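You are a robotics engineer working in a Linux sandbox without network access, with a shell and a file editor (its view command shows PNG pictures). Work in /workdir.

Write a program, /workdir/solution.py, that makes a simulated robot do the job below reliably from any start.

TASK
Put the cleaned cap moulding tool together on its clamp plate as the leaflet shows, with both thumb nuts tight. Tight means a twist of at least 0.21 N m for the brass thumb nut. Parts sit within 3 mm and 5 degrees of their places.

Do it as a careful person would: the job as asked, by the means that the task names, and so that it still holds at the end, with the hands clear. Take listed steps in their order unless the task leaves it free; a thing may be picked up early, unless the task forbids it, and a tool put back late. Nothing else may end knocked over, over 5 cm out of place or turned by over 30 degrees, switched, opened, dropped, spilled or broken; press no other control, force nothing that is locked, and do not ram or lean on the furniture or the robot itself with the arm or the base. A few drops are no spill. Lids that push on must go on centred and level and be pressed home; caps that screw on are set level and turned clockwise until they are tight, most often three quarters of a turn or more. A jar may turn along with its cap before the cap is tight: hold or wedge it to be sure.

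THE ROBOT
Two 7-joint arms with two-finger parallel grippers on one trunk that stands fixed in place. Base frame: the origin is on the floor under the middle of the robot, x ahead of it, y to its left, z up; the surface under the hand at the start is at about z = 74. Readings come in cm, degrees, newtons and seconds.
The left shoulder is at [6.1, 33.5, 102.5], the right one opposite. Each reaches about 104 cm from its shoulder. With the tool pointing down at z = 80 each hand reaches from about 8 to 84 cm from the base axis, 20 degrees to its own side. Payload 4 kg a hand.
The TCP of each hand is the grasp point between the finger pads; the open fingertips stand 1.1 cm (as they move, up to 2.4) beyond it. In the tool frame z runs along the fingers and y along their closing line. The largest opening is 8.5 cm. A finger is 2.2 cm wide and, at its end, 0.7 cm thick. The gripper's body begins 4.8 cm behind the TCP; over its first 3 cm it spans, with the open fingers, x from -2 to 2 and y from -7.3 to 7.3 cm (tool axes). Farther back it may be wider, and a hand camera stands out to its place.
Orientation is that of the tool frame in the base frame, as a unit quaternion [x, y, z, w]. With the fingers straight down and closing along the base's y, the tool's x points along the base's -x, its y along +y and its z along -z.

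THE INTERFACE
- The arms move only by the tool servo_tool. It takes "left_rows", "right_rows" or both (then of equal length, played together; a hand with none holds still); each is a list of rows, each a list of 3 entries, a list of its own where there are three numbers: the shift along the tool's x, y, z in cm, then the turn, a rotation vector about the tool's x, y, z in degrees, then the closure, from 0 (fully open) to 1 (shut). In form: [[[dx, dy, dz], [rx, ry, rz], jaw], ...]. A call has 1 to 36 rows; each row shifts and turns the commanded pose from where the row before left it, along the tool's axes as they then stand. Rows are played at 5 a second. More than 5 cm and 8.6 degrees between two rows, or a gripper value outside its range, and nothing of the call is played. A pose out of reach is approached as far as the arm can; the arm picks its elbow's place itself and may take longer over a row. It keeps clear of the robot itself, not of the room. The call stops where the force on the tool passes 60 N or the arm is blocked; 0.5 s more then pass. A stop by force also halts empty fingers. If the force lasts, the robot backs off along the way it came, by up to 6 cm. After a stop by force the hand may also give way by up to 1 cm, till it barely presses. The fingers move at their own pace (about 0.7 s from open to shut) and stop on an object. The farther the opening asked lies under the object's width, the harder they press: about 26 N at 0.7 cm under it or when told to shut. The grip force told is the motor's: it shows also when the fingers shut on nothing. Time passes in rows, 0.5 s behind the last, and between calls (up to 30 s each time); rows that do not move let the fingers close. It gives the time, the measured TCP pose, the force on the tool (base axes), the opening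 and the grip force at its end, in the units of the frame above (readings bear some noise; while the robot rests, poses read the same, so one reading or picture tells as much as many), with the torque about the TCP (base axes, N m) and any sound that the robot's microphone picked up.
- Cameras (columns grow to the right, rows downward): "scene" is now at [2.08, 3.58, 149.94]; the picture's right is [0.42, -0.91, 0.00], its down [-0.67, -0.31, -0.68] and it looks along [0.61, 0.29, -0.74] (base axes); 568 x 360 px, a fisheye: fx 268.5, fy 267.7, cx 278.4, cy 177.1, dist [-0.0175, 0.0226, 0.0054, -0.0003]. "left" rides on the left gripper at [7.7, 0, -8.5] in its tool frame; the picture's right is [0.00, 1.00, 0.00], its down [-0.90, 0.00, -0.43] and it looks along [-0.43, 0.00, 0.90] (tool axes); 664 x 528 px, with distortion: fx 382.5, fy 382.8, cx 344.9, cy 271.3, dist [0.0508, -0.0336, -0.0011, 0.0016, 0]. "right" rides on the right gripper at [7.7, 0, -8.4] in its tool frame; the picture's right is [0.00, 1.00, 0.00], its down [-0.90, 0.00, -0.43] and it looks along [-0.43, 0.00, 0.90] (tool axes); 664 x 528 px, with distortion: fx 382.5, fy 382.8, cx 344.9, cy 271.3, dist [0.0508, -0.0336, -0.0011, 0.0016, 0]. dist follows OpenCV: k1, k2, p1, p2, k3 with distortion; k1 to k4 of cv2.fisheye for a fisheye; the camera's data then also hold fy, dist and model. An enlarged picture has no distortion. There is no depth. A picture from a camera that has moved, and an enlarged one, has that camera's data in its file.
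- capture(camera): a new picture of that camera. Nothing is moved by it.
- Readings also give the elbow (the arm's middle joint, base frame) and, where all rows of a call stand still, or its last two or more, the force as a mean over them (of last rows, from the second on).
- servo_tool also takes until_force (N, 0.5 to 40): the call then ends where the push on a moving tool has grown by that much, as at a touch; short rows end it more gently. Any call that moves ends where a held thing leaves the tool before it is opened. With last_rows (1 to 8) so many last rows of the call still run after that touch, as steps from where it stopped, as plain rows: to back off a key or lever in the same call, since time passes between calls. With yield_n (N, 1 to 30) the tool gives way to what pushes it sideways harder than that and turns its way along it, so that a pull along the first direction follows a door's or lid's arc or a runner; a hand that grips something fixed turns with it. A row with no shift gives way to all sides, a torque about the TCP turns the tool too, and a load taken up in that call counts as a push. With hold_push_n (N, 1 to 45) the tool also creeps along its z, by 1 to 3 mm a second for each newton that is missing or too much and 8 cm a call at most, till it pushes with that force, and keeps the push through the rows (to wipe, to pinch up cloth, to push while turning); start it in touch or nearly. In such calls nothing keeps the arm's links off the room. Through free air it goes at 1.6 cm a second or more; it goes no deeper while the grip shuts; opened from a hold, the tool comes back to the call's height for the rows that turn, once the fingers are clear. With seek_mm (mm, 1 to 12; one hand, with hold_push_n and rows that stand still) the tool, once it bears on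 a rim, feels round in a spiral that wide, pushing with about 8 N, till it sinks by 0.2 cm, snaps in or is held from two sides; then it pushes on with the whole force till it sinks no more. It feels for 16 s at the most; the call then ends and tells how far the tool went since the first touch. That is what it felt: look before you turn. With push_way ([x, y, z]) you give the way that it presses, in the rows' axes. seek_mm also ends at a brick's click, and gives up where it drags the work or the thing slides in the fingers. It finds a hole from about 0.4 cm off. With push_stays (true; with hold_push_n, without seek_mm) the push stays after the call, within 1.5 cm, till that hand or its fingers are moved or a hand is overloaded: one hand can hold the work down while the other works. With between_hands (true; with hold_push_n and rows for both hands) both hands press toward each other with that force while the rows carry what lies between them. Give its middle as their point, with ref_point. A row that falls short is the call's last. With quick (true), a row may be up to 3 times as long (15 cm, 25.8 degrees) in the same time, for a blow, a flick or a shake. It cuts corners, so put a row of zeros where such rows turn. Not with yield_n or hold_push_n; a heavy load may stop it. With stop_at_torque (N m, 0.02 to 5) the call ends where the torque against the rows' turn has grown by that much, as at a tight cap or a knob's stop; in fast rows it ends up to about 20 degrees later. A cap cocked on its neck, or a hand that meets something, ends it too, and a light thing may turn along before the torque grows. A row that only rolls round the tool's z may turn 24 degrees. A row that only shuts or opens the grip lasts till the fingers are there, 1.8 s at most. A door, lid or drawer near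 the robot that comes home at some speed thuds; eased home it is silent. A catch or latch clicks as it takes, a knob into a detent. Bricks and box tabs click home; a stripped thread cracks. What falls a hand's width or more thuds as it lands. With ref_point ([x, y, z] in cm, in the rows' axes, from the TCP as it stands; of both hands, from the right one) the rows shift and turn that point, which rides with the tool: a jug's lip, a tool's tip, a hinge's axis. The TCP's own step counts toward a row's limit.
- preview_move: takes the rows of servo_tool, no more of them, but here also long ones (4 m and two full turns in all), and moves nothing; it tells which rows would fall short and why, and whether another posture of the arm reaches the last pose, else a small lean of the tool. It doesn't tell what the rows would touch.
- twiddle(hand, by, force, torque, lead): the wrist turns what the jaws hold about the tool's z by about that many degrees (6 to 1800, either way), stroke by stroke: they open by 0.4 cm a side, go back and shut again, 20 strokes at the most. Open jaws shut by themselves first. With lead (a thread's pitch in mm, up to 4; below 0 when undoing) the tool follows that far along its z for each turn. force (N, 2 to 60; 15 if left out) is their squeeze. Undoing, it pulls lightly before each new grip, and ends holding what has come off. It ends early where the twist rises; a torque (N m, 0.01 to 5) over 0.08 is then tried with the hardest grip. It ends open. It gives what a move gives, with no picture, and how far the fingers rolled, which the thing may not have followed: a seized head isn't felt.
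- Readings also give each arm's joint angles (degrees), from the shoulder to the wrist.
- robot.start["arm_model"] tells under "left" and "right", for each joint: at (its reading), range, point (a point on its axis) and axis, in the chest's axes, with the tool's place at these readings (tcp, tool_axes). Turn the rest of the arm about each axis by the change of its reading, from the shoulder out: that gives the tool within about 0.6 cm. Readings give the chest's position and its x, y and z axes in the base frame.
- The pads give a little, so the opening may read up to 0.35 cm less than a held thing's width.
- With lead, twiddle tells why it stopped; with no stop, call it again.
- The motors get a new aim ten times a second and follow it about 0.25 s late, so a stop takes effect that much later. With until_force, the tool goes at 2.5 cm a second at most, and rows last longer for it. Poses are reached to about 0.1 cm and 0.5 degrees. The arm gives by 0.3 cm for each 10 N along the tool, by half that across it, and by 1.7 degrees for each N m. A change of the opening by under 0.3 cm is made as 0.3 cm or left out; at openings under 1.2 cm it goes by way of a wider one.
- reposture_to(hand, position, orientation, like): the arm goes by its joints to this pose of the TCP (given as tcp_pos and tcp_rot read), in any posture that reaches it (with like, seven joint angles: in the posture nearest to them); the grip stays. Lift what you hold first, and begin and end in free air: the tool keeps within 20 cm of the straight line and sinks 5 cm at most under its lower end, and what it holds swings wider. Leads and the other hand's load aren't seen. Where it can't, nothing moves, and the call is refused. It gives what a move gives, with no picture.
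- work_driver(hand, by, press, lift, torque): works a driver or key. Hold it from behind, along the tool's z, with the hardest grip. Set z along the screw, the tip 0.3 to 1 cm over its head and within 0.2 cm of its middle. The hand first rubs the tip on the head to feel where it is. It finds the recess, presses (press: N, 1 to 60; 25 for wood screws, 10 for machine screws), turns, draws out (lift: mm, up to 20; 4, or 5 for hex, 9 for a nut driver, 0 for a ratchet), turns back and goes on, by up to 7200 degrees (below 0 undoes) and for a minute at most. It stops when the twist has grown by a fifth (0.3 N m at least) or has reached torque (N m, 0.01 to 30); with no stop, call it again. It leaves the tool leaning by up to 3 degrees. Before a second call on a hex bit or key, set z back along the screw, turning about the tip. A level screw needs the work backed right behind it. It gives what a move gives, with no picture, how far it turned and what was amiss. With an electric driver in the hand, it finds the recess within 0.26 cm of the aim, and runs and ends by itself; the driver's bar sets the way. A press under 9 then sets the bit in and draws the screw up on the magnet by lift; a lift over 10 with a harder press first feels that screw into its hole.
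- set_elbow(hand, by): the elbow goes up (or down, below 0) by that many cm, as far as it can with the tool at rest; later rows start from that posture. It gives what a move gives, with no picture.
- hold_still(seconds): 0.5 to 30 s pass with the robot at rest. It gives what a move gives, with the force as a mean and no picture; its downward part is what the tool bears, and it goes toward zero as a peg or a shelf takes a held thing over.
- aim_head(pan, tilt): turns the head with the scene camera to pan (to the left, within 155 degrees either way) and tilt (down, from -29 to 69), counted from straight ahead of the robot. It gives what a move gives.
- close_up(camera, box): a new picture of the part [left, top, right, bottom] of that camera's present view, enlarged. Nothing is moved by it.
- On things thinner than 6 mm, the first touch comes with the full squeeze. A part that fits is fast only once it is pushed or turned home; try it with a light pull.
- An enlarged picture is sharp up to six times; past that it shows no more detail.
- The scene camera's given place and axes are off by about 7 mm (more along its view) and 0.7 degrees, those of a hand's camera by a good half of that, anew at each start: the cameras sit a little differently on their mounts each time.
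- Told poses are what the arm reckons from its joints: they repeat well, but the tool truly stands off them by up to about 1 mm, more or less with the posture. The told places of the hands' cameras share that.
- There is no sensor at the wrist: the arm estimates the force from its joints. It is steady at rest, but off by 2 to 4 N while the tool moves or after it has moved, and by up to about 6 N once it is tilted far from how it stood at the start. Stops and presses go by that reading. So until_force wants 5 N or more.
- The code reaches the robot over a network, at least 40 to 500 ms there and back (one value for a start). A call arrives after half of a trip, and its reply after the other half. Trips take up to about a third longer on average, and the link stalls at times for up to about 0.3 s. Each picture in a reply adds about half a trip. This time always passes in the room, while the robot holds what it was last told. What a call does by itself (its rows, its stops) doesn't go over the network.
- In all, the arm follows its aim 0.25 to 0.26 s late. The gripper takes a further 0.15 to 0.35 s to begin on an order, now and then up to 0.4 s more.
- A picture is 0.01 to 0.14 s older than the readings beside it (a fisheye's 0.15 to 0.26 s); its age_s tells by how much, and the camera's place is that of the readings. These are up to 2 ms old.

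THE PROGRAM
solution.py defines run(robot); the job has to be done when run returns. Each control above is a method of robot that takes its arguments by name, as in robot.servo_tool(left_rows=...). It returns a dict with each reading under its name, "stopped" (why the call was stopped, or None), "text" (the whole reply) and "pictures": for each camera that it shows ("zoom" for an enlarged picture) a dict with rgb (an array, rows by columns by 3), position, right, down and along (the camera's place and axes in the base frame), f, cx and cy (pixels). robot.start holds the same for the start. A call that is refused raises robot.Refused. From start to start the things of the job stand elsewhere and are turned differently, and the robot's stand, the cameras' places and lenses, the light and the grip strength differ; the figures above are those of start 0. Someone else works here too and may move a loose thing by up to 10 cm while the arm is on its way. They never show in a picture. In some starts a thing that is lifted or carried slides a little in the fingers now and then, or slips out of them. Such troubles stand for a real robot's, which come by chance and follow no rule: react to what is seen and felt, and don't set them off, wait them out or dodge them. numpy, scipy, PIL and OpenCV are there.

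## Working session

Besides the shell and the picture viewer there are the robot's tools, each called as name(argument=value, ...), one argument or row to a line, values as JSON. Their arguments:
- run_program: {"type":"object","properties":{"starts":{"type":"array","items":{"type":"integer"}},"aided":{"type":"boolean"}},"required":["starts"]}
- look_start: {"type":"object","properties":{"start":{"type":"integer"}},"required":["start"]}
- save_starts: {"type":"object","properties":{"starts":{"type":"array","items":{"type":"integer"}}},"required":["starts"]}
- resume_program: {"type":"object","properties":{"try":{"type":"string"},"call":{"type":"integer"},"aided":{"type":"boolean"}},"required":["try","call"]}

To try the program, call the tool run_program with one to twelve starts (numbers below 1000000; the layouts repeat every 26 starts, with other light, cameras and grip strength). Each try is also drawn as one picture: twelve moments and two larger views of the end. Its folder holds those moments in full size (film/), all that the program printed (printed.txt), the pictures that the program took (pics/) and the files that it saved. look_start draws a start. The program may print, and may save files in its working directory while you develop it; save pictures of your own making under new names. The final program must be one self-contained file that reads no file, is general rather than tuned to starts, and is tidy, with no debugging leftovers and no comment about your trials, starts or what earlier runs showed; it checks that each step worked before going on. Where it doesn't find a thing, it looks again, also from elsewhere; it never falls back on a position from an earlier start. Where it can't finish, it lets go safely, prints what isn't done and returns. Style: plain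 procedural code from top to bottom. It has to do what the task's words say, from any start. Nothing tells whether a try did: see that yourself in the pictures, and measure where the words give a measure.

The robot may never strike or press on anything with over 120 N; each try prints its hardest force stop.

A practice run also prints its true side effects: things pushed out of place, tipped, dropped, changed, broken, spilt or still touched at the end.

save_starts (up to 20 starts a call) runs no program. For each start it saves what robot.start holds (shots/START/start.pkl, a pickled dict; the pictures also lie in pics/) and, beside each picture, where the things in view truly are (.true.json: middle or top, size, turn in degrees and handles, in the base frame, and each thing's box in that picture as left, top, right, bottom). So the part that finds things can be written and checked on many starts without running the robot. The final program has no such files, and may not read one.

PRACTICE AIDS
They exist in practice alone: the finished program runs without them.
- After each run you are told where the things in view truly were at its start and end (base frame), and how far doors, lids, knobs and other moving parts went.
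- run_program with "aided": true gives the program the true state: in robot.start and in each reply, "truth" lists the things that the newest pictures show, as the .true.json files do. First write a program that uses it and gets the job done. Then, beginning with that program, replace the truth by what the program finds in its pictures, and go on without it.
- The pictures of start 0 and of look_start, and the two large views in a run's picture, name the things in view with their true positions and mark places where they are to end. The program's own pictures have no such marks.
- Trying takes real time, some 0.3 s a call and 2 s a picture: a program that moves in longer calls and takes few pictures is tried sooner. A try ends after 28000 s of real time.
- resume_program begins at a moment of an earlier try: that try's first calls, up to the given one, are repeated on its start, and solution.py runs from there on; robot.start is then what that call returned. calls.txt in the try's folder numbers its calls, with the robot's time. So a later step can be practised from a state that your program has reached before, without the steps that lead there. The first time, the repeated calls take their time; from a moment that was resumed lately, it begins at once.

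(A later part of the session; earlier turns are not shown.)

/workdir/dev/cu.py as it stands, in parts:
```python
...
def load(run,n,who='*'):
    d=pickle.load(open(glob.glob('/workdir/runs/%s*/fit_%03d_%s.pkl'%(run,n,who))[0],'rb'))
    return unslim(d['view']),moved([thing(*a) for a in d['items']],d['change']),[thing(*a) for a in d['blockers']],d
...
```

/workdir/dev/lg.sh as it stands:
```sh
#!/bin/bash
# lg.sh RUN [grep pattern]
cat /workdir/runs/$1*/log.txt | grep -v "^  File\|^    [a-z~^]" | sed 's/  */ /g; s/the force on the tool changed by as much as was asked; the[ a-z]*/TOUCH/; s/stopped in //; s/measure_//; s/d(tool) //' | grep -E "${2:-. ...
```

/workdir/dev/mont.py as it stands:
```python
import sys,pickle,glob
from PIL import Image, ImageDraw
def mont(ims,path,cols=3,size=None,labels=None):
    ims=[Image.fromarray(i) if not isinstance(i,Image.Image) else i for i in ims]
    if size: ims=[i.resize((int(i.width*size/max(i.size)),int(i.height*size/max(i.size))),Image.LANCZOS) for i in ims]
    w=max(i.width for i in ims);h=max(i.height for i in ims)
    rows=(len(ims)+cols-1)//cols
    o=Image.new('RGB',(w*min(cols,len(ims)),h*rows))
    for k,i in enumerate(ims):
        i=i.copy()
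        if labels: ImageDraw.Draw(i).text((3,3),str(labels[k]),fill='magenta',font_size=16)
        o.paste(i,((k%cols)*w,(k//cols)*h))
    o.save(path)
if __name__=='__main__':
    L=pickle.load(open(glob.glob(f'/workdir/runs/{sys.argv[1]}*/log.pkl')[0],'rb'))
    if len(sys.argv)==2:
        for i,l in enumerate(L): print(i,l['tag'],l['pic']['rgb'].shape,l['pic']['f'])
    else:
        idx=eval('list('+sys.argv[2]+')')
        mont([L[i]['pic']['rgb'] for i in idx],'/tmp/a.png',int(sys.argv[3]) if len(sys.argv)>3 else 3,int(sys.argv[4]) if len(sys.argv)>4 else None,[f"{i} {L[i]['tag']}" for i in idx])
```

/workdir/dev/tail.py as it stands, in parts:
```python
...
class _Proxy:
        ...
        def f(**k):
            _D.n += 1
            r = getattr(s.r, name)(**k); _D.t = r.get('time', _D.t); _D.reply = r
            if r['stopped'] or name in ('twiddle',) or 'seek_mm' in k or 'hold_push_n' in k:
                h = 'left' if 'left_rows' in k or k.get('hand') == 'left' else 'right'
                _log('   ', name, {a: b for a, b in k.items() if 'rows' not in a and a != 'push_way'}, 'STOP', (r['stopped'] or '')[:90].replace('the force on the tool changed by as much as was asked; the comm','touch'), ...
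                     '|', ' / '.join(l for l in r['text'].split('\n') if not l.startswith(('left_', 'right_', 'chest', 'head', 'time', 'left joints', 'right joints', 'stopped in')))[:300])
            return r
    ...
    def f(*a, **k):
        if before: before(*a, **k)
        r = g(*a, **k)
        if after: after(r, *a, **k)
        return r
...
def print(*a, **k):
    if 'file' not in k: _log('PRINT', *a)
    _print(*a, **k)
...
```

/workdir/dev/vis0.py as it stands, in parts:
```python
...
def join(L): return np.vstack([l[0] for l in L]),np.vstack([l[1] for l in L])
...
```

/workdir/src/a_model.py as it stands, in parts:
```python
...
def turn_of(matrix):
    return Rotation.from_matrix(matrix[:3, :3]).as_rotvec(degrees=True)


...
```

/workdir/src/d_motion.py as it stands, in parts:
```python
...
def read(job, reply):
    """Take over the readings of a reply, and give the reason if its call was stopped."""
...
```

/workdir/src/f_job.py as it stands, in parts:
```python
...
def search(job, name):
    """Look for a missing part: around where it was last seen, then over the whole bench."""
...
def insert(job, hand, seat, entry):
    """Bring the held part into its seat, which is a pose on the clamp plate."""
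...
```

```bash
cd /workdir; dev/lg.sh 014_start1 | sed -n '/part 3 /,/part 4 /p' | cut -c1-220 | tail -n +5; echo; dev/lg.sh 014_start2 | sed -n '/part 4 /,/part 5 /p;/part 6 /,/part 7 /p' | grep -v "PICK\|locate\|hold moved\|height_over" | cut -c1-250;  dev/lg.sh 014_start3 twiddle 400| cut -c1-12,80-400
```

```text
 74 155.4 gap 5.0 w 5.0 hold err [0.07 0. 0.05] elbow [ 34.5 34.01 133.49] J [-0.9, 42.7, -9.6, 98.5, 10.4, 39.9, 75.9]
 76 158.9 fit held ejector plate q0.87 [-0.04 0.04 0.01] r [ 0.03 0.15 -0.04] px/cm 29
 76 158.9 fit held ejector plate q0.88 [ 0.02 0.04 -0.04] r [ 0.03 0.15 -0.05] px/cm 28
 76 158.9 hold moved [-0.04 0.04 0.01] [ 0.03 0.15 -0.04]
 76 158.9 fit assembly clamp plate q0.71 [ 0. -0.04 0. ] r [ 0. -0. 0.05] px/cm 18
 78 164.4 res [ 0.04 0.04 -0.04] [-0.08 0.04 0.23] F [-1. 0.8 -5.8]
 79 166.5 servo_tool {'until_force': 8} STOP row 6 (left hand): TOUCH| F [-1.2, 0.4, -5.5] M [-0.13, -0.07, -0.06] z [64.24, 3.09, 82.61] gap 5.0 | 
 80 166.5 fit held ejector plate q0.86 [ 0.04 -0.03 0. ] r [ 0.02 -0.04 -0.02] px/cm 28
 80 166.5 fit held ejector plate q0.86 [-0.01 -0.03 -0. ] r [ 0.02 -0.05 -0.02] px/cm 28
 80 166.5 hold moved [ 0.04 -0.03 0. ] [ 0.02 -0.04 -0.02]
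 81 187.6 servo_tool {'hold_push_n': 10, 'seek_mm': 3} STOP | F [-9.2, -5.8, 3.4] M [-0.33, 0.31, 0.38] z [64.17, 3.1, 79.01] gap 5.0 | the left tool went since the first touch: [-0.05, 0.05, 0.04]
 82 189.0 res [0.01 0.01 0.41] [-0. 0. 0.] F [-12.4 -4.1 9.2]
 82 189.0 release ejector plate in frame [-0. 0.05 1.56] F [-12.4 -4.1 9.2] gap 5.0
 85 193.7 fit height_over_seat clamp plate q0.75 [-0.01 0.09 0.01] r [0. 0. 0.05] px/cm 31
 85 193.7 fit height_over_seat ejector plate q0.86 [-0.03 -0.01 -0.14] r [-0.01 -0.17 0.05] px/cm 33
 85 193.7 SEAT ejector plate 0.14411380118107786
 85 193.7 == part 4 ejector pin -3.6 cpu 23

 80 180.9 == part 4 ejector pin -3.6 cpu 30
 86 196.2 res [ 0.04 0.06 -0.03] [ 0.21 -0.04 -0.23] F [1. 2.2 0.9]
 87 197.7 gap 0.79 w 0.8 hold err [-0.08 0. -0.07] elbow [ 41.99 -40.49 122.9 ] J [-10.9, 61.3, -22.7, 51.9, 11.9, 64.1, 55.3]
 89 202.2 fit held ejector pin q0.68 [-0.02 0. -0.01] r [-0.07 -0.02 -0.02] px/cm 68
 89 202.2 fit held ejector pin q0.68 [ 0.02 -0. -0.05] r [-0.08 0.04 -0.02] px/cm 68
 89 202.2 fit assembly clamp plate q0.53 [ 0.02 0.05 -0. ] r [-0.02 0. 0.09] px/cm 46
 91 206.8 res [-0.04 -0.01 -0.04] [ 0.13 0.02 -0.15] F [1.2 1.9 1.4]
 92 209.3 servo_tool {'until_force': 8} STOP row 7 (right hand): TOUCH| F [0.2, 1.4, 1.6] M [-0.18, 0.03, 0.06] z [64.25, -0.66, 84.39] gap 0.79 | 
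 93 209.3 fit held ejector pin q0.63 [ 0.04 -0. 0. ] r [0.3 0.03 0.1 ] px/cm 73
 93 209.3 fit held ejector pin q0.57 [ 0.07 -0.02 -0.11] r [ 0.06 -0.37 0.01] px/cm 72
 94 217.9 servo_tool {'hold_push_n': 10, 'seek_mm': 3} STOP row 3 (right hand): it sank and bears again, or is held from two sides; the com | F [1.0, 1.6, 0.5] M [-0.19, 0.02, 0.03] z [64.17, -1.03, 83.84] gap 0.79 | the right tool went since the fir
 95 219.2 res [0. 0. 0.24] [-0. 0. 0.] F [-0.3 0.8 4.5]
 95 219.2 release ejector pin in frame [-3.93 0.02 1.89] F [-0.3 0.8 4.5] gap 0.79
 98 223.3 SEAT ejector pin None
 101 227.6 SEAT ejector pin 0.02403724541960628
 101 227.6 == part 5 ejector pin 3.6 cpu 32
 118 264.7 == part 6 retainer plate 0.0 cpu 34
 124 278.7 res [ 0.02 0.04 -0.08] [ 0.11 -0.08 0.11] F [-0.2 -1.7 1.3]
 125 280.8 gap 4.99 w 5.0 hold err [ 0.07 0. -0.08] elbow [ 34.5 18.6 129.89] J [27.7, 49.5, -9.2, 82.8, 9.4, 48.6, 49.9]
 127 283.3 fit held retainer plate q0.86 [ 0.02 -0.02 0.02] r [0.02 0.3 0.01] px/cm 28
 127 283.3 fit held retainer plate q0.86 [ 0.02 -0.02 -0.04] r [0.02 0.3 0.02] px/cm 28
 127 283.3 fit assembly clamp plate q0.68 [-0.01 0.08 -0.01] r [0. 0. 0.03] px/cm 16
 129 287.6 res [ 0.01 -0.06 -0.03] [-0.14 -0.02 0.09] F [-0.2 -0.6 -0.5]
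 130 293.1 servo_tool {'until_force': 8} STOP row 23 (left hand): TOUCH| F [-0.8, -1.2, -0.7] M [0.15, -0.15, 0.07] z [64.21, 3.04, 82.27] gap 4.99 | 
 131 293.1 fit held retainer plate q0.84 [-0.03 0.03 -0.06] r [ 0. -0.32 0.1 ] px/cm 28
 131 293.1 fit held retainer plate q0.83 [ 0.03 0.03 -0.01] r [-0. -0.28 0.1 ] px/cm 28
 132 313.2 servo_tool {'hold_push_n': 10, 'seek_mm': 3} STOP | F [-1.6, -4.5, 4.2] M [0.12, -0.32, 0.66] z [64.17, 3.12, 79.63] gap 4.99 | the left tool went since the first touch: [-0.04, 0.08, -0.15]
 133 314.2 res [0. 0. 0.18] [ 0.08 -0.08 -0.24] F [-2.5 -4.3 7.1]
 133 314.2 release retainer plate in frame [0.05 0.06 2.33] F [-2.5 -4.3 7.1] gap 4.99
 136 318.6 SEAT retainer plate 0.04873540310285307
 136 318.6 == part 7 return spring -6.0 cpu 37
 416 885.0 trque': 0.4} STOP | F [-0.1, -0.2, 0.7] M [-0.06, -0.08, 0.04] z [64.15, -5.88, 87.53] gap 4.15 | fingers rolled: 940.0 / strokes: 6
 418 945.6 trque': 0.4} STOP | F [-0.4, 0.4, 1.3] M [-0.22, -0.05, 0.1] z [64.15, -5.96, 86.97] gap 4.15 | fingers rolled: 740.0 / strokes: 5
 420 1000.3 orque': 0.4} STOP the twist at the wrist rose to the torque asked for | F [0.9, -0.5, 0.7] M [-0.03, 0.11, 0.23] z [64.16, -5.96, 87.13] gap 4.15 | fingers rolled: 515.0 / strokes: 5 / stopped: the twist at the wrist rose to the torque asked for
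 424 1033.7 orque': 0.4} STOP the twist at the wrist rose to the torque asked for | F [0.3, 0.4, 0.2] M [-0.14, -0.02, 0.02] z [64.11, -5.94, 87.31] gap 4.21 | fingers rolled: 105.0 / strokes: 3 / stopped: the twist at the wrist rose to the torque asked for
 436 1083.8 orque': 0.4} STOP the twist at the wrist rose to the torque asked for | F [1.4, 0.4, -0.2] M [-0.13, 0.23, 0.05] z [64.08, -5.97, 87.37] gap 4.29 | fingers rolled: 292.0 / strokes: 4 / stopped: the twist at the wrist rose to the torque asked for
 440 1151.5 orque': 0.4} STOP | F [0.3, -1.9, -0.4] M [0.16, 0.07, 0.11] z [64.18, -5.91, 87.34] gap 4.21 | fingers rolled: 690.0 / strokes: 5
 442 1213.8 orque': 0.4} STOP the twist at the wrist rose to the torque asked for | F [0.4, -0.4, 0.0] M [0.0, 0.09, -0.09] z [64.16, -5.73, 87.34] gap 4.35 | fingers rolled: 482.0 / strokes: 5 / stopped: the twist at the wrist rose to the torque asked for
 446 1263.5 orque': 0.4} STOP the twist at the wrist rose to the torque asked for | F [-0.8, -1.0, -0.2] M [0.23, 0.01, 0.08] z [64.18, -5.95, 87.44] gap 4.15 | fingers rolled: 285.0 / strokes: 4 / stopped: the twist at the wrist rose to the torque asked for
 572 1536.5 rque': 0.4} STOP | F [-1.2, 0.9, -0.2] M [-0.13, -0.1, 0.08] z [64.28, 11.94, 87.67] gap 4.15 | fingers rolled: 830.0 / strokes: 6
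 574 1597.1 rque': 0.4} STOP | F [-1.7, 0.3, 0.6] M [-0.19, -0.22, 0.09] z [64.34, 11.9, 86.83] gap 4.12 | fingers rolled: 720.0 / strokes: 5
 576 1664.0 rque': 0.4} STOP the twist at the wrist rose to the torque asked for | F [-0.8, 1.1, -1.0] M [0.01, -0.11, 0.02] z [64.27, 11.97, 86.82] gap 4.15 | fingers rolled: 644.0 / strokes: 6 / stopped: the twist at the wrist rose to the torque asked for
```

```bash
cd /workdir; cat > /tmp/q.py <<'E'
exec(open('/workdir/dev/cu.py').read())
from PIL import Image
ims=[]
for r,n,w in(('014_start3',422,'height'),('014_start3',426,'height'),('014_start3',438,'height'),('014_start3',578,'height'),('014_start1',296,'locate'),('014_start1',337,'measure_held'),('014_start1',382,'locate'),('014_start2',288,'locate'),('014_start4',383,'locate'),('014_start2',98,'height'),('014_start3',331,'locate'),('014_start3',344,'locate')):
    ims.append(Image.open(glob.glob('/workdir/runs/%s/fit_%03d_%s*.jpg'%(r,n,w))[0]))
mont(ims,'/tmp/a.png',4,480)
E
python3 /tmp/q.py;  dev/lg.sh 014_start4 | sed -n '/part 12 /,/part 14 /p;/part 16/,/ 400 /p' | grep -E "PICK|PRINT|found|STOP|gap|SEARCH" | cut -c1-190 | head -32;  dev/lg.sh 014_start2 | sed -n '/part 10 /,/part 11 /p' | grep -E "PICK|PRINT|found|STOP|gap|SEARCH|locate" | cut -c1-190
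```

```text
 225 476.4 PICK stripper ring [ 83.18 -37.44 74.48] lean 0 right cost 1.6 [-195. 20.] -> [ 68.9 -0.9 85. -104.9 20. 0. ]
 231 487.5 servo_tool {} STOP row 1 (right hand): the held thing left the tool; the commanded pose is now the | F [-0.1, -1.5, 1.1] M [0.26, -0.05, 0.22] z [82.56, -37.28, 77.26] gap 0.0 | 
 232 488.9 PRINT Trying again: the fingers missed the stripper ring.
 232 488.9 SEARCH stripper ring [ 82.89 -37.39 74.44]
 241 500.3 found [(array([ 57.86, -25.28, 75.68]), 0, 0.98), (array([ 84.38, -35.66, 74.47]), 0, 0.84)]
 241 500.3 PICK stripper ring [ 84.38 -35.66 74.47] lean 0 right cost 1.6 [-180. 20.] -> [ 68.9 -0.9 85. -104.9 20. 0. ]
 248 512.6 PRINT Trying again: the fingers missed the stripper ring.
 248 512.6 SEARCH stripper ring [ 84.12 -35.62 74.44]
 257 524.1 found [(array([ 57.86, -25.28, 75.68]), 0, 0.98), (array([ 85.58, -36.74, 74.47]), 0, 0.88)]
 257 524.1 PICK stripper ring [ 85.58 -36.74 74.47] lean 0 right cost 1.8 [-180. 20.] -> [ 68.9 -0.9 85. -104.9 20. 0. ]
 263 534.8 gap 2.59 w 2.7 hold err [-0. 0. 0.01] elbow [ 45.2 -35.09 117.59] J [-2.2, 68.9, 3.2, 42.8, -5.1, 48.4, 5.4]
 268 545.6 release stripper ring in frame [-3.54 0.01 6.9 ] F [-0.9 0.3 1.6] gap 2.59
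 271 548.7 PICK stripper ring [ 57.86 -25.28 75.68] lean 0 right cost 1.4 [-90. 20.] -> [ 68.9 6.4 85. -119.9 20. 0. ]
 277 557.8 gap 2.59 w 2.7 hold err [ 0.02 0. -0.02] elbow [ 36.71 -45.8 128.29] J [-21.6, 52.6, -30.8, 90.0, 5.7, 42.4, 87.4]
 278 560.0 servo_tool {} STOP row 8 (right hand): the held thing left the tool; the commanded pose is now the | F [-1.2, -1.8, -0.2] M [0.16, -0.25, -0.04] z [61.48, -14.8, 82.2] gap 0.0 | 
 278 560.0 PRINT Trying again: the stripper ring slipped out of the fingers.
 278 560.0 SEARCH stripper ring [ 61.54 -14.44 79.82]
 287 570.1 found [(array([ 62.61, -19.08, 75.71]), 0, 1.01)]
 287 570.1 PICK stripper ring [ 62.61 -19.08 75.71] lean 0 left cost 1.6 [150.1 20. ] -> [69.1 7. 85. 90.1 20. -0. ]
 294 585.0 gap 2.67 w 2.7 hold err [-0. 0. 0.01] elbow [ 32.71 6. 120.6 ] J [46.2, 64.4, 4.7, 50.7, 0.8, 45.5, -15.4]
 303 612.0 release stripper ring in frame [ 3.58 -0.06 7.07] F [ 0.4 -0.1 5.8] gap 2.67
 334 665.7 PICK cavity insert [ 49.87 -32.35 75.05] lean 0 right cost 0.8 [-75.1 10. ] -> [ 69.2 -0.7 86.9 -119.8 10. 0. ]
 341 679.1 gap 3.32 w 3.4 hold err [ 0.02 0. -0.05] elbow [ 32.8 -45.2 132.49] J [-23.3, 44.8, -26.6, 103.5, 14.4, 39.1, 96.8]
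 344 686.7 servo_tool {} STOP row 7 (right hand): the held thing left the tool; the commanded pose is now the | F [0.5, -1.6, -1.3] M [0.29, -0.07, 0.32] z [69.19, -0.74, 97.51] gap 0.0 | 
 344 686.7 PRINT Trying again: the cavity insert slipped out of the fingers.
 349 693.2 SEARCH cavity insert [69.26 -0.57 94.76]
 358 702.6 found [(array([ 66.01, -25.6 , 76.28]), 0, 0.91), (array([ 46.77, -18.88, 75.25]), 17, 0.59)]
 358 702.6 PICK cavity insert [ 66.01 -25.6 76.28] lean 0 right cost 0.5 [-90. 10.] -> [ 69.2 -0.7 86.9 -119.8 10. 0. ]
 364 713.9 gap 3.4 w 3.4 hold err [-0.01 0. -0.01] elbow [ 40.3 -38.81 126.1 ] J [-8.6, 56.1, -21.0, 70.0, 8.7, 55.4, 81.5]
 373 741.8 servo_tool {'until_force': 8} STOP row 9 (right hand): TOUCH| F [-0.2, -2.0, -0.8] M [0.21, 0.01, 0.04] z [69.01, -0.68, 87.73] gap 3.4 | 
 375 751.9 servo_tool {'hold_push_n': 10, 'seek_mm': 3} STOP row 3 (right hand): it sank and bears again, or is held from two sides; the com | F [-0.6, -2.0, 0.3] M [0.21, -0.12, 0.09] z [69
 376 752.9 release cavity insert in frame [-3.52 -0.05 7.9 ] F [-1.5 -2.5 2.7] gap 3.4
 190 450.3 PICK core insert [ 67.19 -20.01 76.14] lean 0 right cost 0.8 [-90.1 -0. ] -> [ 64.2 -0.6 84.9 -90.1 -0. -0. ]
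 194 460.7 fit locate core insert q0.77 [-0.05 0.04 -0.04] r [-0.01 0.01 -0. ] px/cm 88
 194 460.7 fit locate core insert q0.34 [-0.03 0.03 0. ] r [-0. -0.01 0. ] px/cm 89
 198 468.3 PRINT Trying again: the fingers missed the core insert.
 198 468.3 SEARCH core insert [ 67.29 -20.05 76.18]
 207 480.7 found [(array([ 60.51, -11.78, 76.12]), 0, 0.91), (array([ 73.11, -14.42, 76.11]), 0, 0.86)]
 207 480.7 PICK core insert [ 73.11 -14.42 76.11] lean 0 right cost 0.7 [-120.1 10. ] -> [ 64.2 -0.8 85. -90.1 10. -0. ]
 210 486.0 fit locate core insert q0.79 [ 0.07 0.02 -0.03] r [ 0. -0. 0.] px/cm 82
 210 486.0 fit locate core insert q0.33 [-0. -0.01 0. ] r [-0.01 -0. -0. ] px/cm 83
 213 492.0 gap 1.8 w 1.8 hold err [-0.03 0. 0.02] elbow [ 43.2 -28.9 121.8] J [7.1, 62.9, -13.3, 52.1, 5.5, 58.8, 44.6]
 218 503.2 release core insert in frame [-3.65 -0.03 6.26] F [ 0.9 -0.4 5. ] gap 1.8
```

View /tmp/a.png

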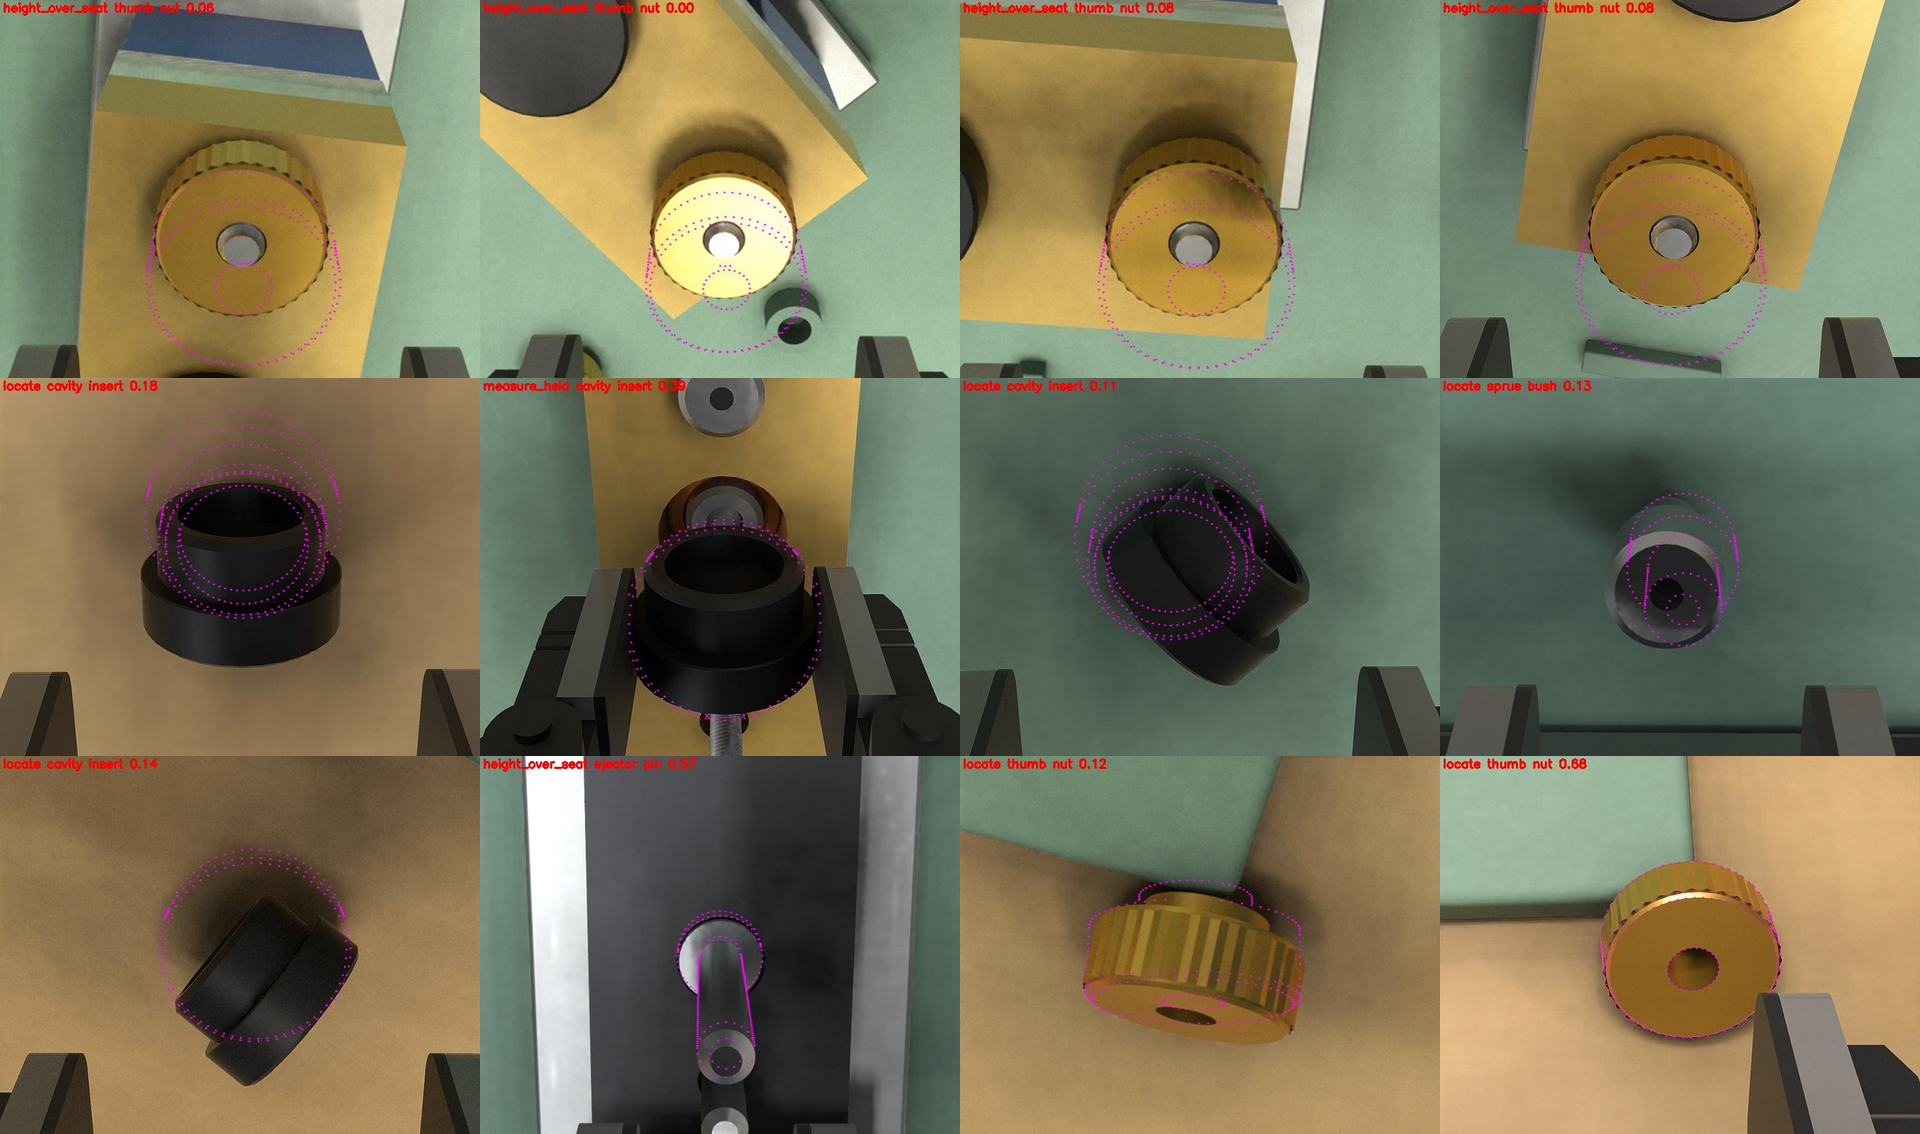

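```bash
cd /workdir; dev/lg.sh 014_start4 | sed -n '/part 12 /,/ 264 /p' | grep -E "fit|res" | cut -c1-120; dev/lg.sh 014_start4 | sed -n '/part 16/,/ 379 /p' | grep -E "fit" | cut -c1-120; cat > /tmp/q.py <<'E'
exec(open('/workdir/dev/cu.py').read())
from PIL import Image
F=sorted(glob.glob('/workdir/runs/014_start4/fit_2[2-6]?_locate.jpg'))+sorted(glob.glob('/workdir/runs/014_start4/fit_265_measure_held.jpg'))+sorted(glob.glob('/workdir/runs/014_start4/fit_3[4-7]?_*ass*.jpg'))[:4]
print([f[-26:] for f in F]);mont([Image.open(f) for f in F],'/tmp/a.png',4,480)
E
python3 /tmp/q.py
```

```text
 228 482.4 fit locate stripper ring q0.69 [-0. 0.01 0.05] r [-0.01 -0.02 -0. ] px/cm 94
 230 485.8 res [-0.05 -0.01 0.06] [-0.02 -0. -0.11] F [-0.3 -0.6 0.8]
 244 506.7 fit locate stripper ring q0.70 [0.03 0.02 0.04] r [-0.02 -0.03 -0.01] px/cm 87
 246 510.0 res [-0.05 0.06 0.01] [-0.11 -0.06 0.1 ] F [-0.3 -1.3 1.4]
 260 530.2 fit locate stripper ring q0.74 [-0.03 -0.02 0.04] r [-0.01 -0.02 -0. ] px/cm 87
 262 533.5 res [-0. -0.07 -0.03] [ 0.05 -0.06 -0.23] F [ 0.3 -0.3 0.5]
 265 539.8 fit held stripper ring q0.38 [ 0.07 -0.02 0.05] r [0.03 1.05 0.02] px/cm 87
 265 539.8 fit held stripper ring q0.76 [ 0.02 -0.03 -0.03] r [-0.04 1.72 -0.03] px/cm 86
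 265 539.8 fit assembly clamp plate q0.57 [0.04 0.04 0.03] r [-0. -0. 0.] px/cm 52
 267 542.8 res [-0.01 0.02 -0.03] [-0.23 0.13 -0.03] F [ 1.4 -1. 0.2]
 268 545.6 res [-0.01 0.07 0.16] [-0.25 -0.03 -0.06] F [-0.9 0.3 1.6]
 271 548.7 fit height_over_seat clamp plate q0.82 [-0.01 0.04 0. ] r [-0.01 0. 0.02] px/cm 48
 271 548.7 fit height_over_seat stripper ring q0.89 [ 0. -0. 0.03] r [-0.03 -0.07 -0.01] px/cm 67
 274 553.3 fit locate stripper ring q0.83 [0.04 0.01 0.04] r [-0.01 -0.03 -0. ] px/cm 87
 276 556.6 res [ 0.08 -0.02 -0.05] [0.15 0.07 0.17] F [0.4 0.2 1.1]
 291 580.3 fit locate stripper ring q0.82 [ 0.04 -0. 0.02] r [-0.01 -0.03 -0. ] px/cm 101
 293 583.6 res [ 0.04 0.06 -0.03] [-0.08 0.21 0.02] F [-0.2 0.3 3.8]
 296 588.6 fit held stripper ring q0.37 [ 0.01 0.01 -0.09] r [ 0. -1.58 0. ] px/cm 88
 296 588.6 fit held stripper ring q0.72 [ 0. 0.01 -0.03] r [0.01 2.2 0. ] px/cm 87
 296 588.6 fit assembly clamp plate q0.27 [-0. -0.06 0.01] r [-0. 0. 0.] px/cm 53
 298 591.3 fit refind_assembly clamp plate q0.62 [ 0.04 -0.01 0. ] r [-0.02 0. 0.04] px/cm 12
 300 606.1 fit held stripper ring q0.71 [ 0. 0.04 -0.03] r [-0.01 0.05 -0.01] px/cm 89
 300 606.1 fit held stripper ring q0.69 [ 0.04 0.04 -0.05] r [-0. 3.96 -0. ] px/cm 89
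 300 606.1 fit assembly clamp plate q0.48 [ 0. -0.02 -0.01] r [ 0.02 -0. -0.05] px/cm 53
 302 609.2 res [-0.02 0. -0.11] [ 0.08 0.03 -0.01] F [ 2.3 -0.8 2.6]
 303 612.0 res [ 0.05 -0.03 0.32] [ 0.08 -0.13 0.02] F [ 0.4 -0.1 5.8]
 306 615.5 fit height_over_seat clamp plate q0.73 [ 0.04 -0.03 -0.03] r [ 0.01 -0. -0.02] px/cm 56
 306 615.5 fit height_over_seat stripper ring q0.86 [ 0.04 -0.03 -0.06] r [-0.02 -0.03 -0.01] px/cm 77
 309 620.0 fit locate cavity plate q0.82 [ 0.02 -0. -0.08] r [-0. -0.07 -0.04] px/cm 22
 311 624.1 res [ 0.02 -0.04 -0.07] [-0.21 0.07 -0.15] F [-0.1 -1. 2.9]
 314 630.2 fit held cavity plate q0.85 [ 0.06 0.04 -0.06] r [-0. -0.11 -0.14] px/cm 30
 314 630.2 fit held cavity plate q0.86 [ 0. 0.04 -0. ] r [-0.01 -0.14 -0.14] px/cm 30
 314 630.2 fit assembly clamp plate q0.59 [ 0.06 -0.02 -0.03] r [ 0.01 0. -0.04] px/cm 14
 316 634.0 res [ 0.02 0.04 -0. ] [-0.01 0.13 0.07] F [-0.1 -0.9 -2.5]
 317 639.2 res [-0. -0.06 0.35] [ 0.06 0.2 -0.02] F [-0.5 1.3 3.1]
 320 643.1 fit height_over_seat clamp plate q0.67 [0.01 0.01 0. ] r [-0. -0. 0.01] px/cm 16
 320 643.1 fit height_over_seat cavity plate q0.89 [ 0.05 -0.01 -0.07] r [-0.03 0.01 -0.02] px/cm 22
 323 648.3 fit locate sprue bush q0.54 [0.05 0.02 0. ] r [ 0. -0.02 0. ] px/cm 101
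 323 648.3 fit locate sprue bush q0.19 [0.05 0. 0.01] r [0.01 0.03 0. ] px/cm 101
 325 651.9 res [ 0. 0.04 -0.07] [ 0.24 -0. -0.09] F [2.5 0.2 2.9]
 328 655.9 fit held sprue bush q0.63 [-0.02 0.03 -0.04] r [ 0.04 -0.48 0.03] px/cm 89
 328 655.9 fit held sprue bush q0.31 [ 0.39 0.02 -0.44] r [-0.04 0.82 -0.05] px/cm 83
 328 655.9 fit assembly clamp plate q0.60 [-0.02 0.02 -0.01] r [ 0.03 -0. -0.08] px/cm 50
 330 659.0 res [ 0.01 0.07 -0.02] [-0.12 -0.04 -0.12] F [1.3 1.1 2.1]
 331 662.3 res [0.06 0. 0.29] [-0.18 -0.16 -0.26] F [0.1 0. 7.2]
 334 665.7 fit height_over_seat clamp plate q0.66 [ 0.03 -0.01 -0.02] r [-0.02 0. 0.05] px/cm 48
 334 665.7 fit height_over_seat sprue bush q0.85 [ 0.03 -0.03 -0.03] r [-0.07 -0.02 -0.03] px/cm 70
 338 673.8 fit locate cavity insert q0.79 [-0.02 0.03 0.04] r [-0.01 0.01 -0. ] px/cm 81
 338 673.8 fit locate cavity insert q0.09 [ 0. -0. 0.] r [ 0. -0. 0.] px/cm 82
 340 677.4 res [ 0.03 0.1 -0.04] [-0.05 0.16 0.11] F [ 0.6 -0.4 0.8]
 343 683.7 fit held cavity insert q0.69 [ 0. -0.02 0.02] r [-0.05 0.2 -0.02] px/cm 74
 343 683.7 fit held cavity insert q0.70 [ 0.04 -0.02 -0.01] r [-0.07 3.95 -0.02] px/cm 73
 343 683.7 fit assembly clamp plate q0.16 [-0.02 -0.01 -0.01] r [ 0.01 0. -0.03] px/cm 43
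 347 690.3 fit height_over_seat clamp plate q0.08 [-0. 0.01 0. ] r [0. 0. 0.] px/cm 55
 347 690.3 fit height_over_seat cavity insert q0.05 [-0.01 0.02 -0.01] r [0.03 0.03 0.01] px/cm 79
 349 693.2 fit height_over_seat clamp plate q0.29 [-0.02 -0.02 -0. ] r [ 0.01 0. -0.04] px/cm 43
 349 693.2 fit height_over_seat cavity insert q0.01 [0. 0. 0.] r [0. 0. 0.] px/cm 62
 361 708.7 fit locate cavity insert q0.77 [-0.05 0.01 0.06] r [-0.01 0.03 -0. ] px/cm 77
 361 708.7 fit locate cavity insert q0.08 [ 0. -0. -0.] r [ 0. -0. 0.] px/cm 77
 363 712.2 res [-0.04 -0.01 -0.06] [0.19 0.17 0.14] F [-0.7 -0.9 0.5]
 366 717.7 fit held cavity insert q0.72 [-0.04 -0.01 0.01] r [-0.05 -0.2 -0.02] px/cm 73
 366 717.7 fit held cavity insert q0.75 [ 0.07 -0.01 -0.07] r [-0.05 3.44 -0.02] px/cm 73
 366 717.7 fit assembly clamp plate q0.15 [-0.03 -0.01 0.01] r [-0. -0. 0.01] px/cm 43
 368 720.8 fit refind_assembly clamp plate q0.86 [-0.03 0.01 0.01] r [-0.01 -0. 0.03] px/cm 12
 370 735.7 fit held cavity insert q0.70 [-0. -0.05 0.05] r [-0.03 0.06 -0.01] px/cm 73
 370 735.7 fit held cavity insert q0.75 [ 0.26 -0.05 -0.24] r [-0.03 3.66 -0.01] px/cm 71
 370 735.7 fit assembly clamp plate q0.71 [ 0.02 -0.06 0.03] r [-0.03 -0. 0.18] px/cm 43
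 372 739.4 res [-0.06 0.07 -0.05] [0.27 0.3 0.09] F [ 0. -2. -0.9]
 374 741.8 fit held cavity insert q0.66 [ 0.01 0.07 -0.02] r [-0.04 -0.23 -0.01] px/cm 78
 374 741.8 fit held cavity insert q0.54 [-0.16 0.05 0.16] r [ 0.02 -3.44 0.01] px/cm 80
 376 752.9 res [0. 0. 0.23] [-0.1 -0.06 -0.01] F [-1.5 -2.5 2.7]
 379 756.4 fit height_over_seat clamp plate q0.80 [ 0.08 -0.01 0.02] r [-0.01 -0. 0.05] px/cm 45
 379 756.4 fit height_over_seat cavity insert q0.83 [ 0. 0.03 -0.01] r [-0.03 -0.06 -0. ] px/cm 65
 383 766.7 fit locate cavity insert q0.14 [-0.01 -0.01 0.01] r [ 0.3 -0.51 -0.05] px/cm 73
 397 790.1 fit locate cavity insert q0.21 [-0.01 -0. -0. ] r [ 0. -0. 0.] px/cm 76
 397 790.1 fit locate cavity insert q0.10 [ 0. 0.02 -0. ] r [-0. -0. -0.] px/cm 76
 411 813.0 fit locate cavity insert q0.18 [-0. -0.01 -0.01] r [-0. -0. -0.] px/cm 77
 411 813.0 fit locate cavity insert q0.10 [-0.03 0.01 -0. ] r [-0. 0. -0.] px/cm 77
 425 836.1 fit locate cavity insert q0.24 [-0.02 -0.02 0. ] r [-0. 0.01 -0. ] px/cm 76
 425 836.1 fit locate cavity insert q0.10 [-0.01 0.02 -0. ] r [-0. -0. -0.] px/cm 76
 439 859.2 fit locate cavity insert q0.25 [-0.03 0.01 -0. ] r [-0. 0. -0.] px/cm 76
 439 859.2 fit locate cavity insert q0.08 [-0.01 0.01 -0. ] r [-0.01 -0. -0. ] px/cm 77
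 453 881.9 fit locate cavity insert q0.21 [-0.02 -0.01 -0.01] r [-0. -0. -0.] px/cm 76
 453 881.9 fit locate cavity insert q0.10 [ 0. 0. -0.] r [-0. -0. -0.] px/cm 77
 467 904.4 fit locate cavity insert q0.20 [-0. -0.03 -0. ] r [ 0. -0. 0.] px/cm 76
 467 904.4 fit locate cavity insert q0.09 [-0.02 0. -0. ] r [-0. 0. -0.] px/cm 76
 481 927.0 fit locate cavity insert q0.24 [-0.02 0.01 -0. ] r [0. 0. 0.] px/cm 76
 481 927.0 fit locate cavity insert q0.07 [-0.01 0.02 -0. ] r [ 0. -0. 0.] px/cm 77
 495 949.6 fit locate cavity insert q0.24 [-0.01 -0.02 -0. ] r [0. 0. 0.] px/cm 76
 495 949.6 fit locate cavity insert q0.10 [0. 0.02 0. ] r [-0. 0. -0.] px/cm 76
 509 972.3 fit locate cavity insert q0.21 [-0. -0.01 0. ] r [-0. 0. -0.] px/cm 76
 509 972.3 fit locate cavity insert q0.10 [-0. -0. -0.] r [-0. -0. -0.] px/cm 77
 509 972.3 PRINT Stopped: the cavity insert could not be fitted. Not fitted: cavity insert, locating ring, thumb nut, th
 338 673.8 fit locate cavity insert q0.79 [-0.02 0.03 0.04] r [-0.01 0.01 -0. ] px/cm 81
 338 673.8 fit locate cavity insert q0.09 [ 0. -0. 0.] r [ 0. -0. 0.] px/cm 82
 343 683.7 fit held cavity insert q0.69 [ 0. -0.02 0.02] r [-0.05 0.2 -0.02] px/cm 74
 343 683.7 fit held cavity insert q0.70 [ 0.04 -0.02 -0.01] r [-0.07 3.95 -0.02] px/cm 73
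 343 683.7 fit assembly clamp plate q0.16 [-0.02 -0.01 -0.01] r [ 0.01 0. -0.03] px/cm 43
 347 690.3 fit height_over_seat clamp plate q0.08 [-0. 0.01 0. ] r [0. 0. 0.] px/cm 55
 347 690.3 fit height_over_seat cavity insert q0.05 [-0.01 0.02 -0.01] r [0.03 0.03 0.01] px/cm 79
 349 693.2 fit height_over_seat clamp plate q0.29 [-0.02 -0.02 -0. ] r [ 0.01 0. -0.04] px/cm 43
 349 693.2 fit height_over_seat cavity insert q0.01 [0. 0. 0.] r [0. 0. 0.] px/cm 62
 361 708.7 fit locate cavity insert q0.77 [-0.05 0.01 0.06] r [-0.01 0.03 -0. ] px/cm 77
 361 708.7 fit locate cavity insert q0.08 [ 0. -0. -0.] r [ 0. -0. 0.] px/cm 77
 366 717.7 fit held cavity insert q0.72 [-0.04 -0.01 0.01] r [-0.05 -0.2 -0.02] px/cm 73
 366 717.7 fit held cavity insert q0.75 [ 0.07 -0.01 -0.07] r [-0.05 3.44 -0.02] px/cm 73
 366 717.7 fit assembly clamp plate q0.15 [-0.03 -0.01 0.01] r [-0. -0. 0.01] px/cm 43
 368 720.8 fit refind_assembly clamp plate q0.86 [-0.03 0.01 0.01] r [-0.01 -0. 0.03] px/cm 12
 370 735.7 fit held cavity insert q0.70 [-0. -0.05 0.05] r [-0.03 0.06 -0.01] px/cm 73
 370 735.7 fit held cavity insert q0.75 [ 0.26 -0.05 -0.24] r [-0.03 3.66 -0.01] px/cm 71
 370 735.7 fit assembly clamp plate q0.71 [ 0.02 -0.06 0.03] r [-0.03 -0. 0.18] px/cm 43
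 374 741.8 fit held cavity insert q0.66 [ 0.01 0.07 -0.02] r [-0.04 -0.23 -0.01] px/cm 78
 374 741.8 fit held cavity insert q0.54 [-0.16 0.05 0.16] r [ 0.02 -3.44 0.01] px/cm 80
 379 756.4 fit height_over_seat clamp plate q0.80 [ 0.08 -0.01 0.02] r [-0.01 -0. 0.05] px/cm 45
['_start4/fit_228_locate.jpg', '_start4/fit_244_locate.jpg', '_start4/fit_260_locate.jpg', '4/fit_265_measure_held.jpg', 't_343_measure_assembly.jpg', 't_366_measure_assembly.jpg', 'it_368_refind_assembly.jpg', 't_370_measure_assembly.jpg']
```

View /tmp/a.png

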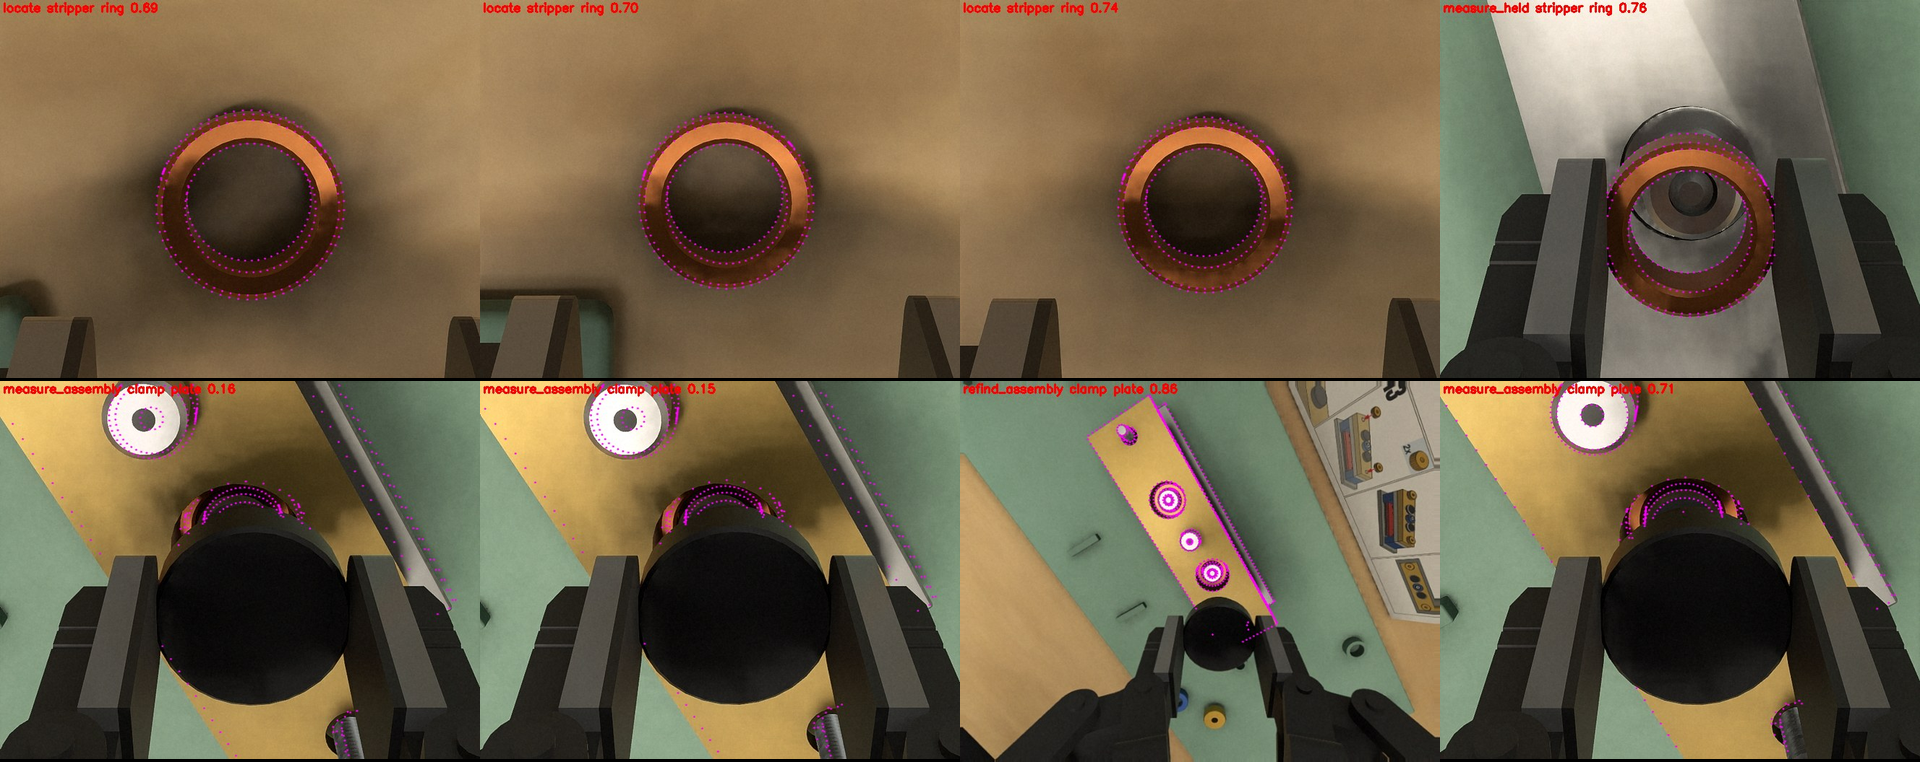

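```bash
cd /workdir; for s in 1 2 3 4; do echo "start $s"; dev/lg.sh 014_start$s | grep -E "PICK|hold moved" | python3 -c "
import sys,re
for l in sys.stdin:
    if 'PICK' in l: name=' '.join(l.split()[3:5]);t=re.search(r'cost \S+ \[ ?(\S+) +(\S+?) ?\]',l).groups();h='L' if ' left ' in l else 'R';continue
    v=[float(x) for x in re.findall(r'-?\d+\.\d*',l)[1:]]
    if max(map(abs,v[:3]))>.075 or max(map(abs,v[3:]))>1: print('  ',l.split()[0],h,name,t,v)
"; done; python3 - <<'E'
import pickle,sys
sys.path.insert(0,'/workdir/dev')
exec(open('/workdir/dev/cu.py').read())
for s in (1,2,3,4):
    job,_=pickle.load(open(f'/workdir/runs/014_start{s}/job_01.pkl','rb'))
    print(s,job.table,[(h.mount[:3,3],turn_of(h.mount)) for h in job.hands],job.assembly[0].at[:3,3])
E
```

```text
start 1
   108 R ejector pin ('-120.', '10.') [-0.04, 0.08, 0.0, -0.06, 0.08, -0.02]
   153 L return spring ('149.6', '20.') [0.02, 0.01, 0.0, 0.11, -1.41, 0.08]
   337 L cavity insert ('90.', '0.') [-0.34, 0.01, -0.69, 0.0, -23.13, 0.0]
start 2
   59 L riser block ('175.4', '0.') [-0.09, 0.02, -0.02, 0.08, -0.36, -0.17]
   113 R ejector pin ('-119.2', '10.') [0.01, -0.08, 0.0, 0.32, 0.03, 0.1]
   145 R return spring ('-90.', '0.') [-0.03, 0.04, -0.0, -0.01, -1.23, -0.0]
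   163 L return spring ('150.', '20.') [-1.17, -0.01, 0.98, 0.05, -11.84, 0.04]
   215 R core insert ('-120.1', '10.') [-0.03, 0.02, -0.11, 0.01, -0.1, 0.0]
   233 R core insert ('-90.', '10.') [0.09, -0.02, -0.0, -0.07, 0.1, -0.02]
   260 R stripper ring ('-90.1', '10.') [0.01, 0.05, -0.04, 0.02, -1.04, 0.01]
start 3
   44 L riser block ('187.9', '20.') [-0.09, 0.04, 0.02, -0.05, -0.64, 0.13]
   136 R return spring ('-89.9', '-0.') [-0.65, 0.04, 1.08, -0.05, 9.88, 0.01]
   138 R return spring ('-89.9', '-0.') [0.22, -0.05, -0.41, -0.03, -5.0, 0.01]
   144 R return spring ('-89.9', '-0.') [0.28, 0.0, -0.4, -0.03, -5.62, 0.0]
   569 L thumb nut ('90.3', '0.') [0.15, -0.07, -0.33, -0.0, 1.07, -0.0]
start 4
   45 R riser block ('-89.9', '20.') [-0.04, -0.0, 0.11, -0.02, 0.2, -0.01]
   112 R ejector pin ('-135.', '20.') [-0.23, 0.02, 0.76, -0.28, 0.3, -0.18]
   146 R return spring ('-150.', '10.') [-0.12, -0.0, 0.29, -0.12, -2.42, -0.05]
   172 L return spring ('150.', '10.') [-0.08, -0.05, -0.0, -0.05, -1.38, -0.02]
   186 L core plate ('90.', '10.') [-0.15, 0.01, 0.66, -0.02, 1.17, 0.07]
   265 R stripper ring ('-180.', '20.') [-0.02, -0.03, 0.23, -0.04, -2.28, -0.03]
   296 L stripper ring ('150.1', '20.') [-0.16, 0.01, 0.04, 0.01, -1.8, 0.0]
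1 73.87294063473364 [(array([-0.06, -0.45,  0.5 ]), array([-0.46, -0.02,  0.11])), (array([-0.06,  0.29, -0.45]), array([-0.35, -0.15,  0.42]))] [64.19  3.02 75.07]
2 73.83691130595668 [(array([ 0.  ,  0.02, -0.22]), array([ 0.26, -0.31, -0.24])), (array([ 0.12,  0.02, -0.66]), array([-0.05, -0.13,  0.15]))] [64.19  2.94 75.04]
3 73.83992560918645 [(array([ 0.01, -0.65, -0.32]), array([ 0.14,  0.57, -0.26])), (array([0.4 , 0.04, 0.48]), array([-0.32, -0.09,  0.09]))] [64.17  3.   75.04]
4 73.99305122632761 [(array([-0.52, -0.19,  0.13]), array([-0.09,  0.43,  0.09])), (array([ 0.12,  0.13, -0.17]), array([-0.22,  0.1 ,  0.1 ]))] [69.22  3.01 75.19]
```

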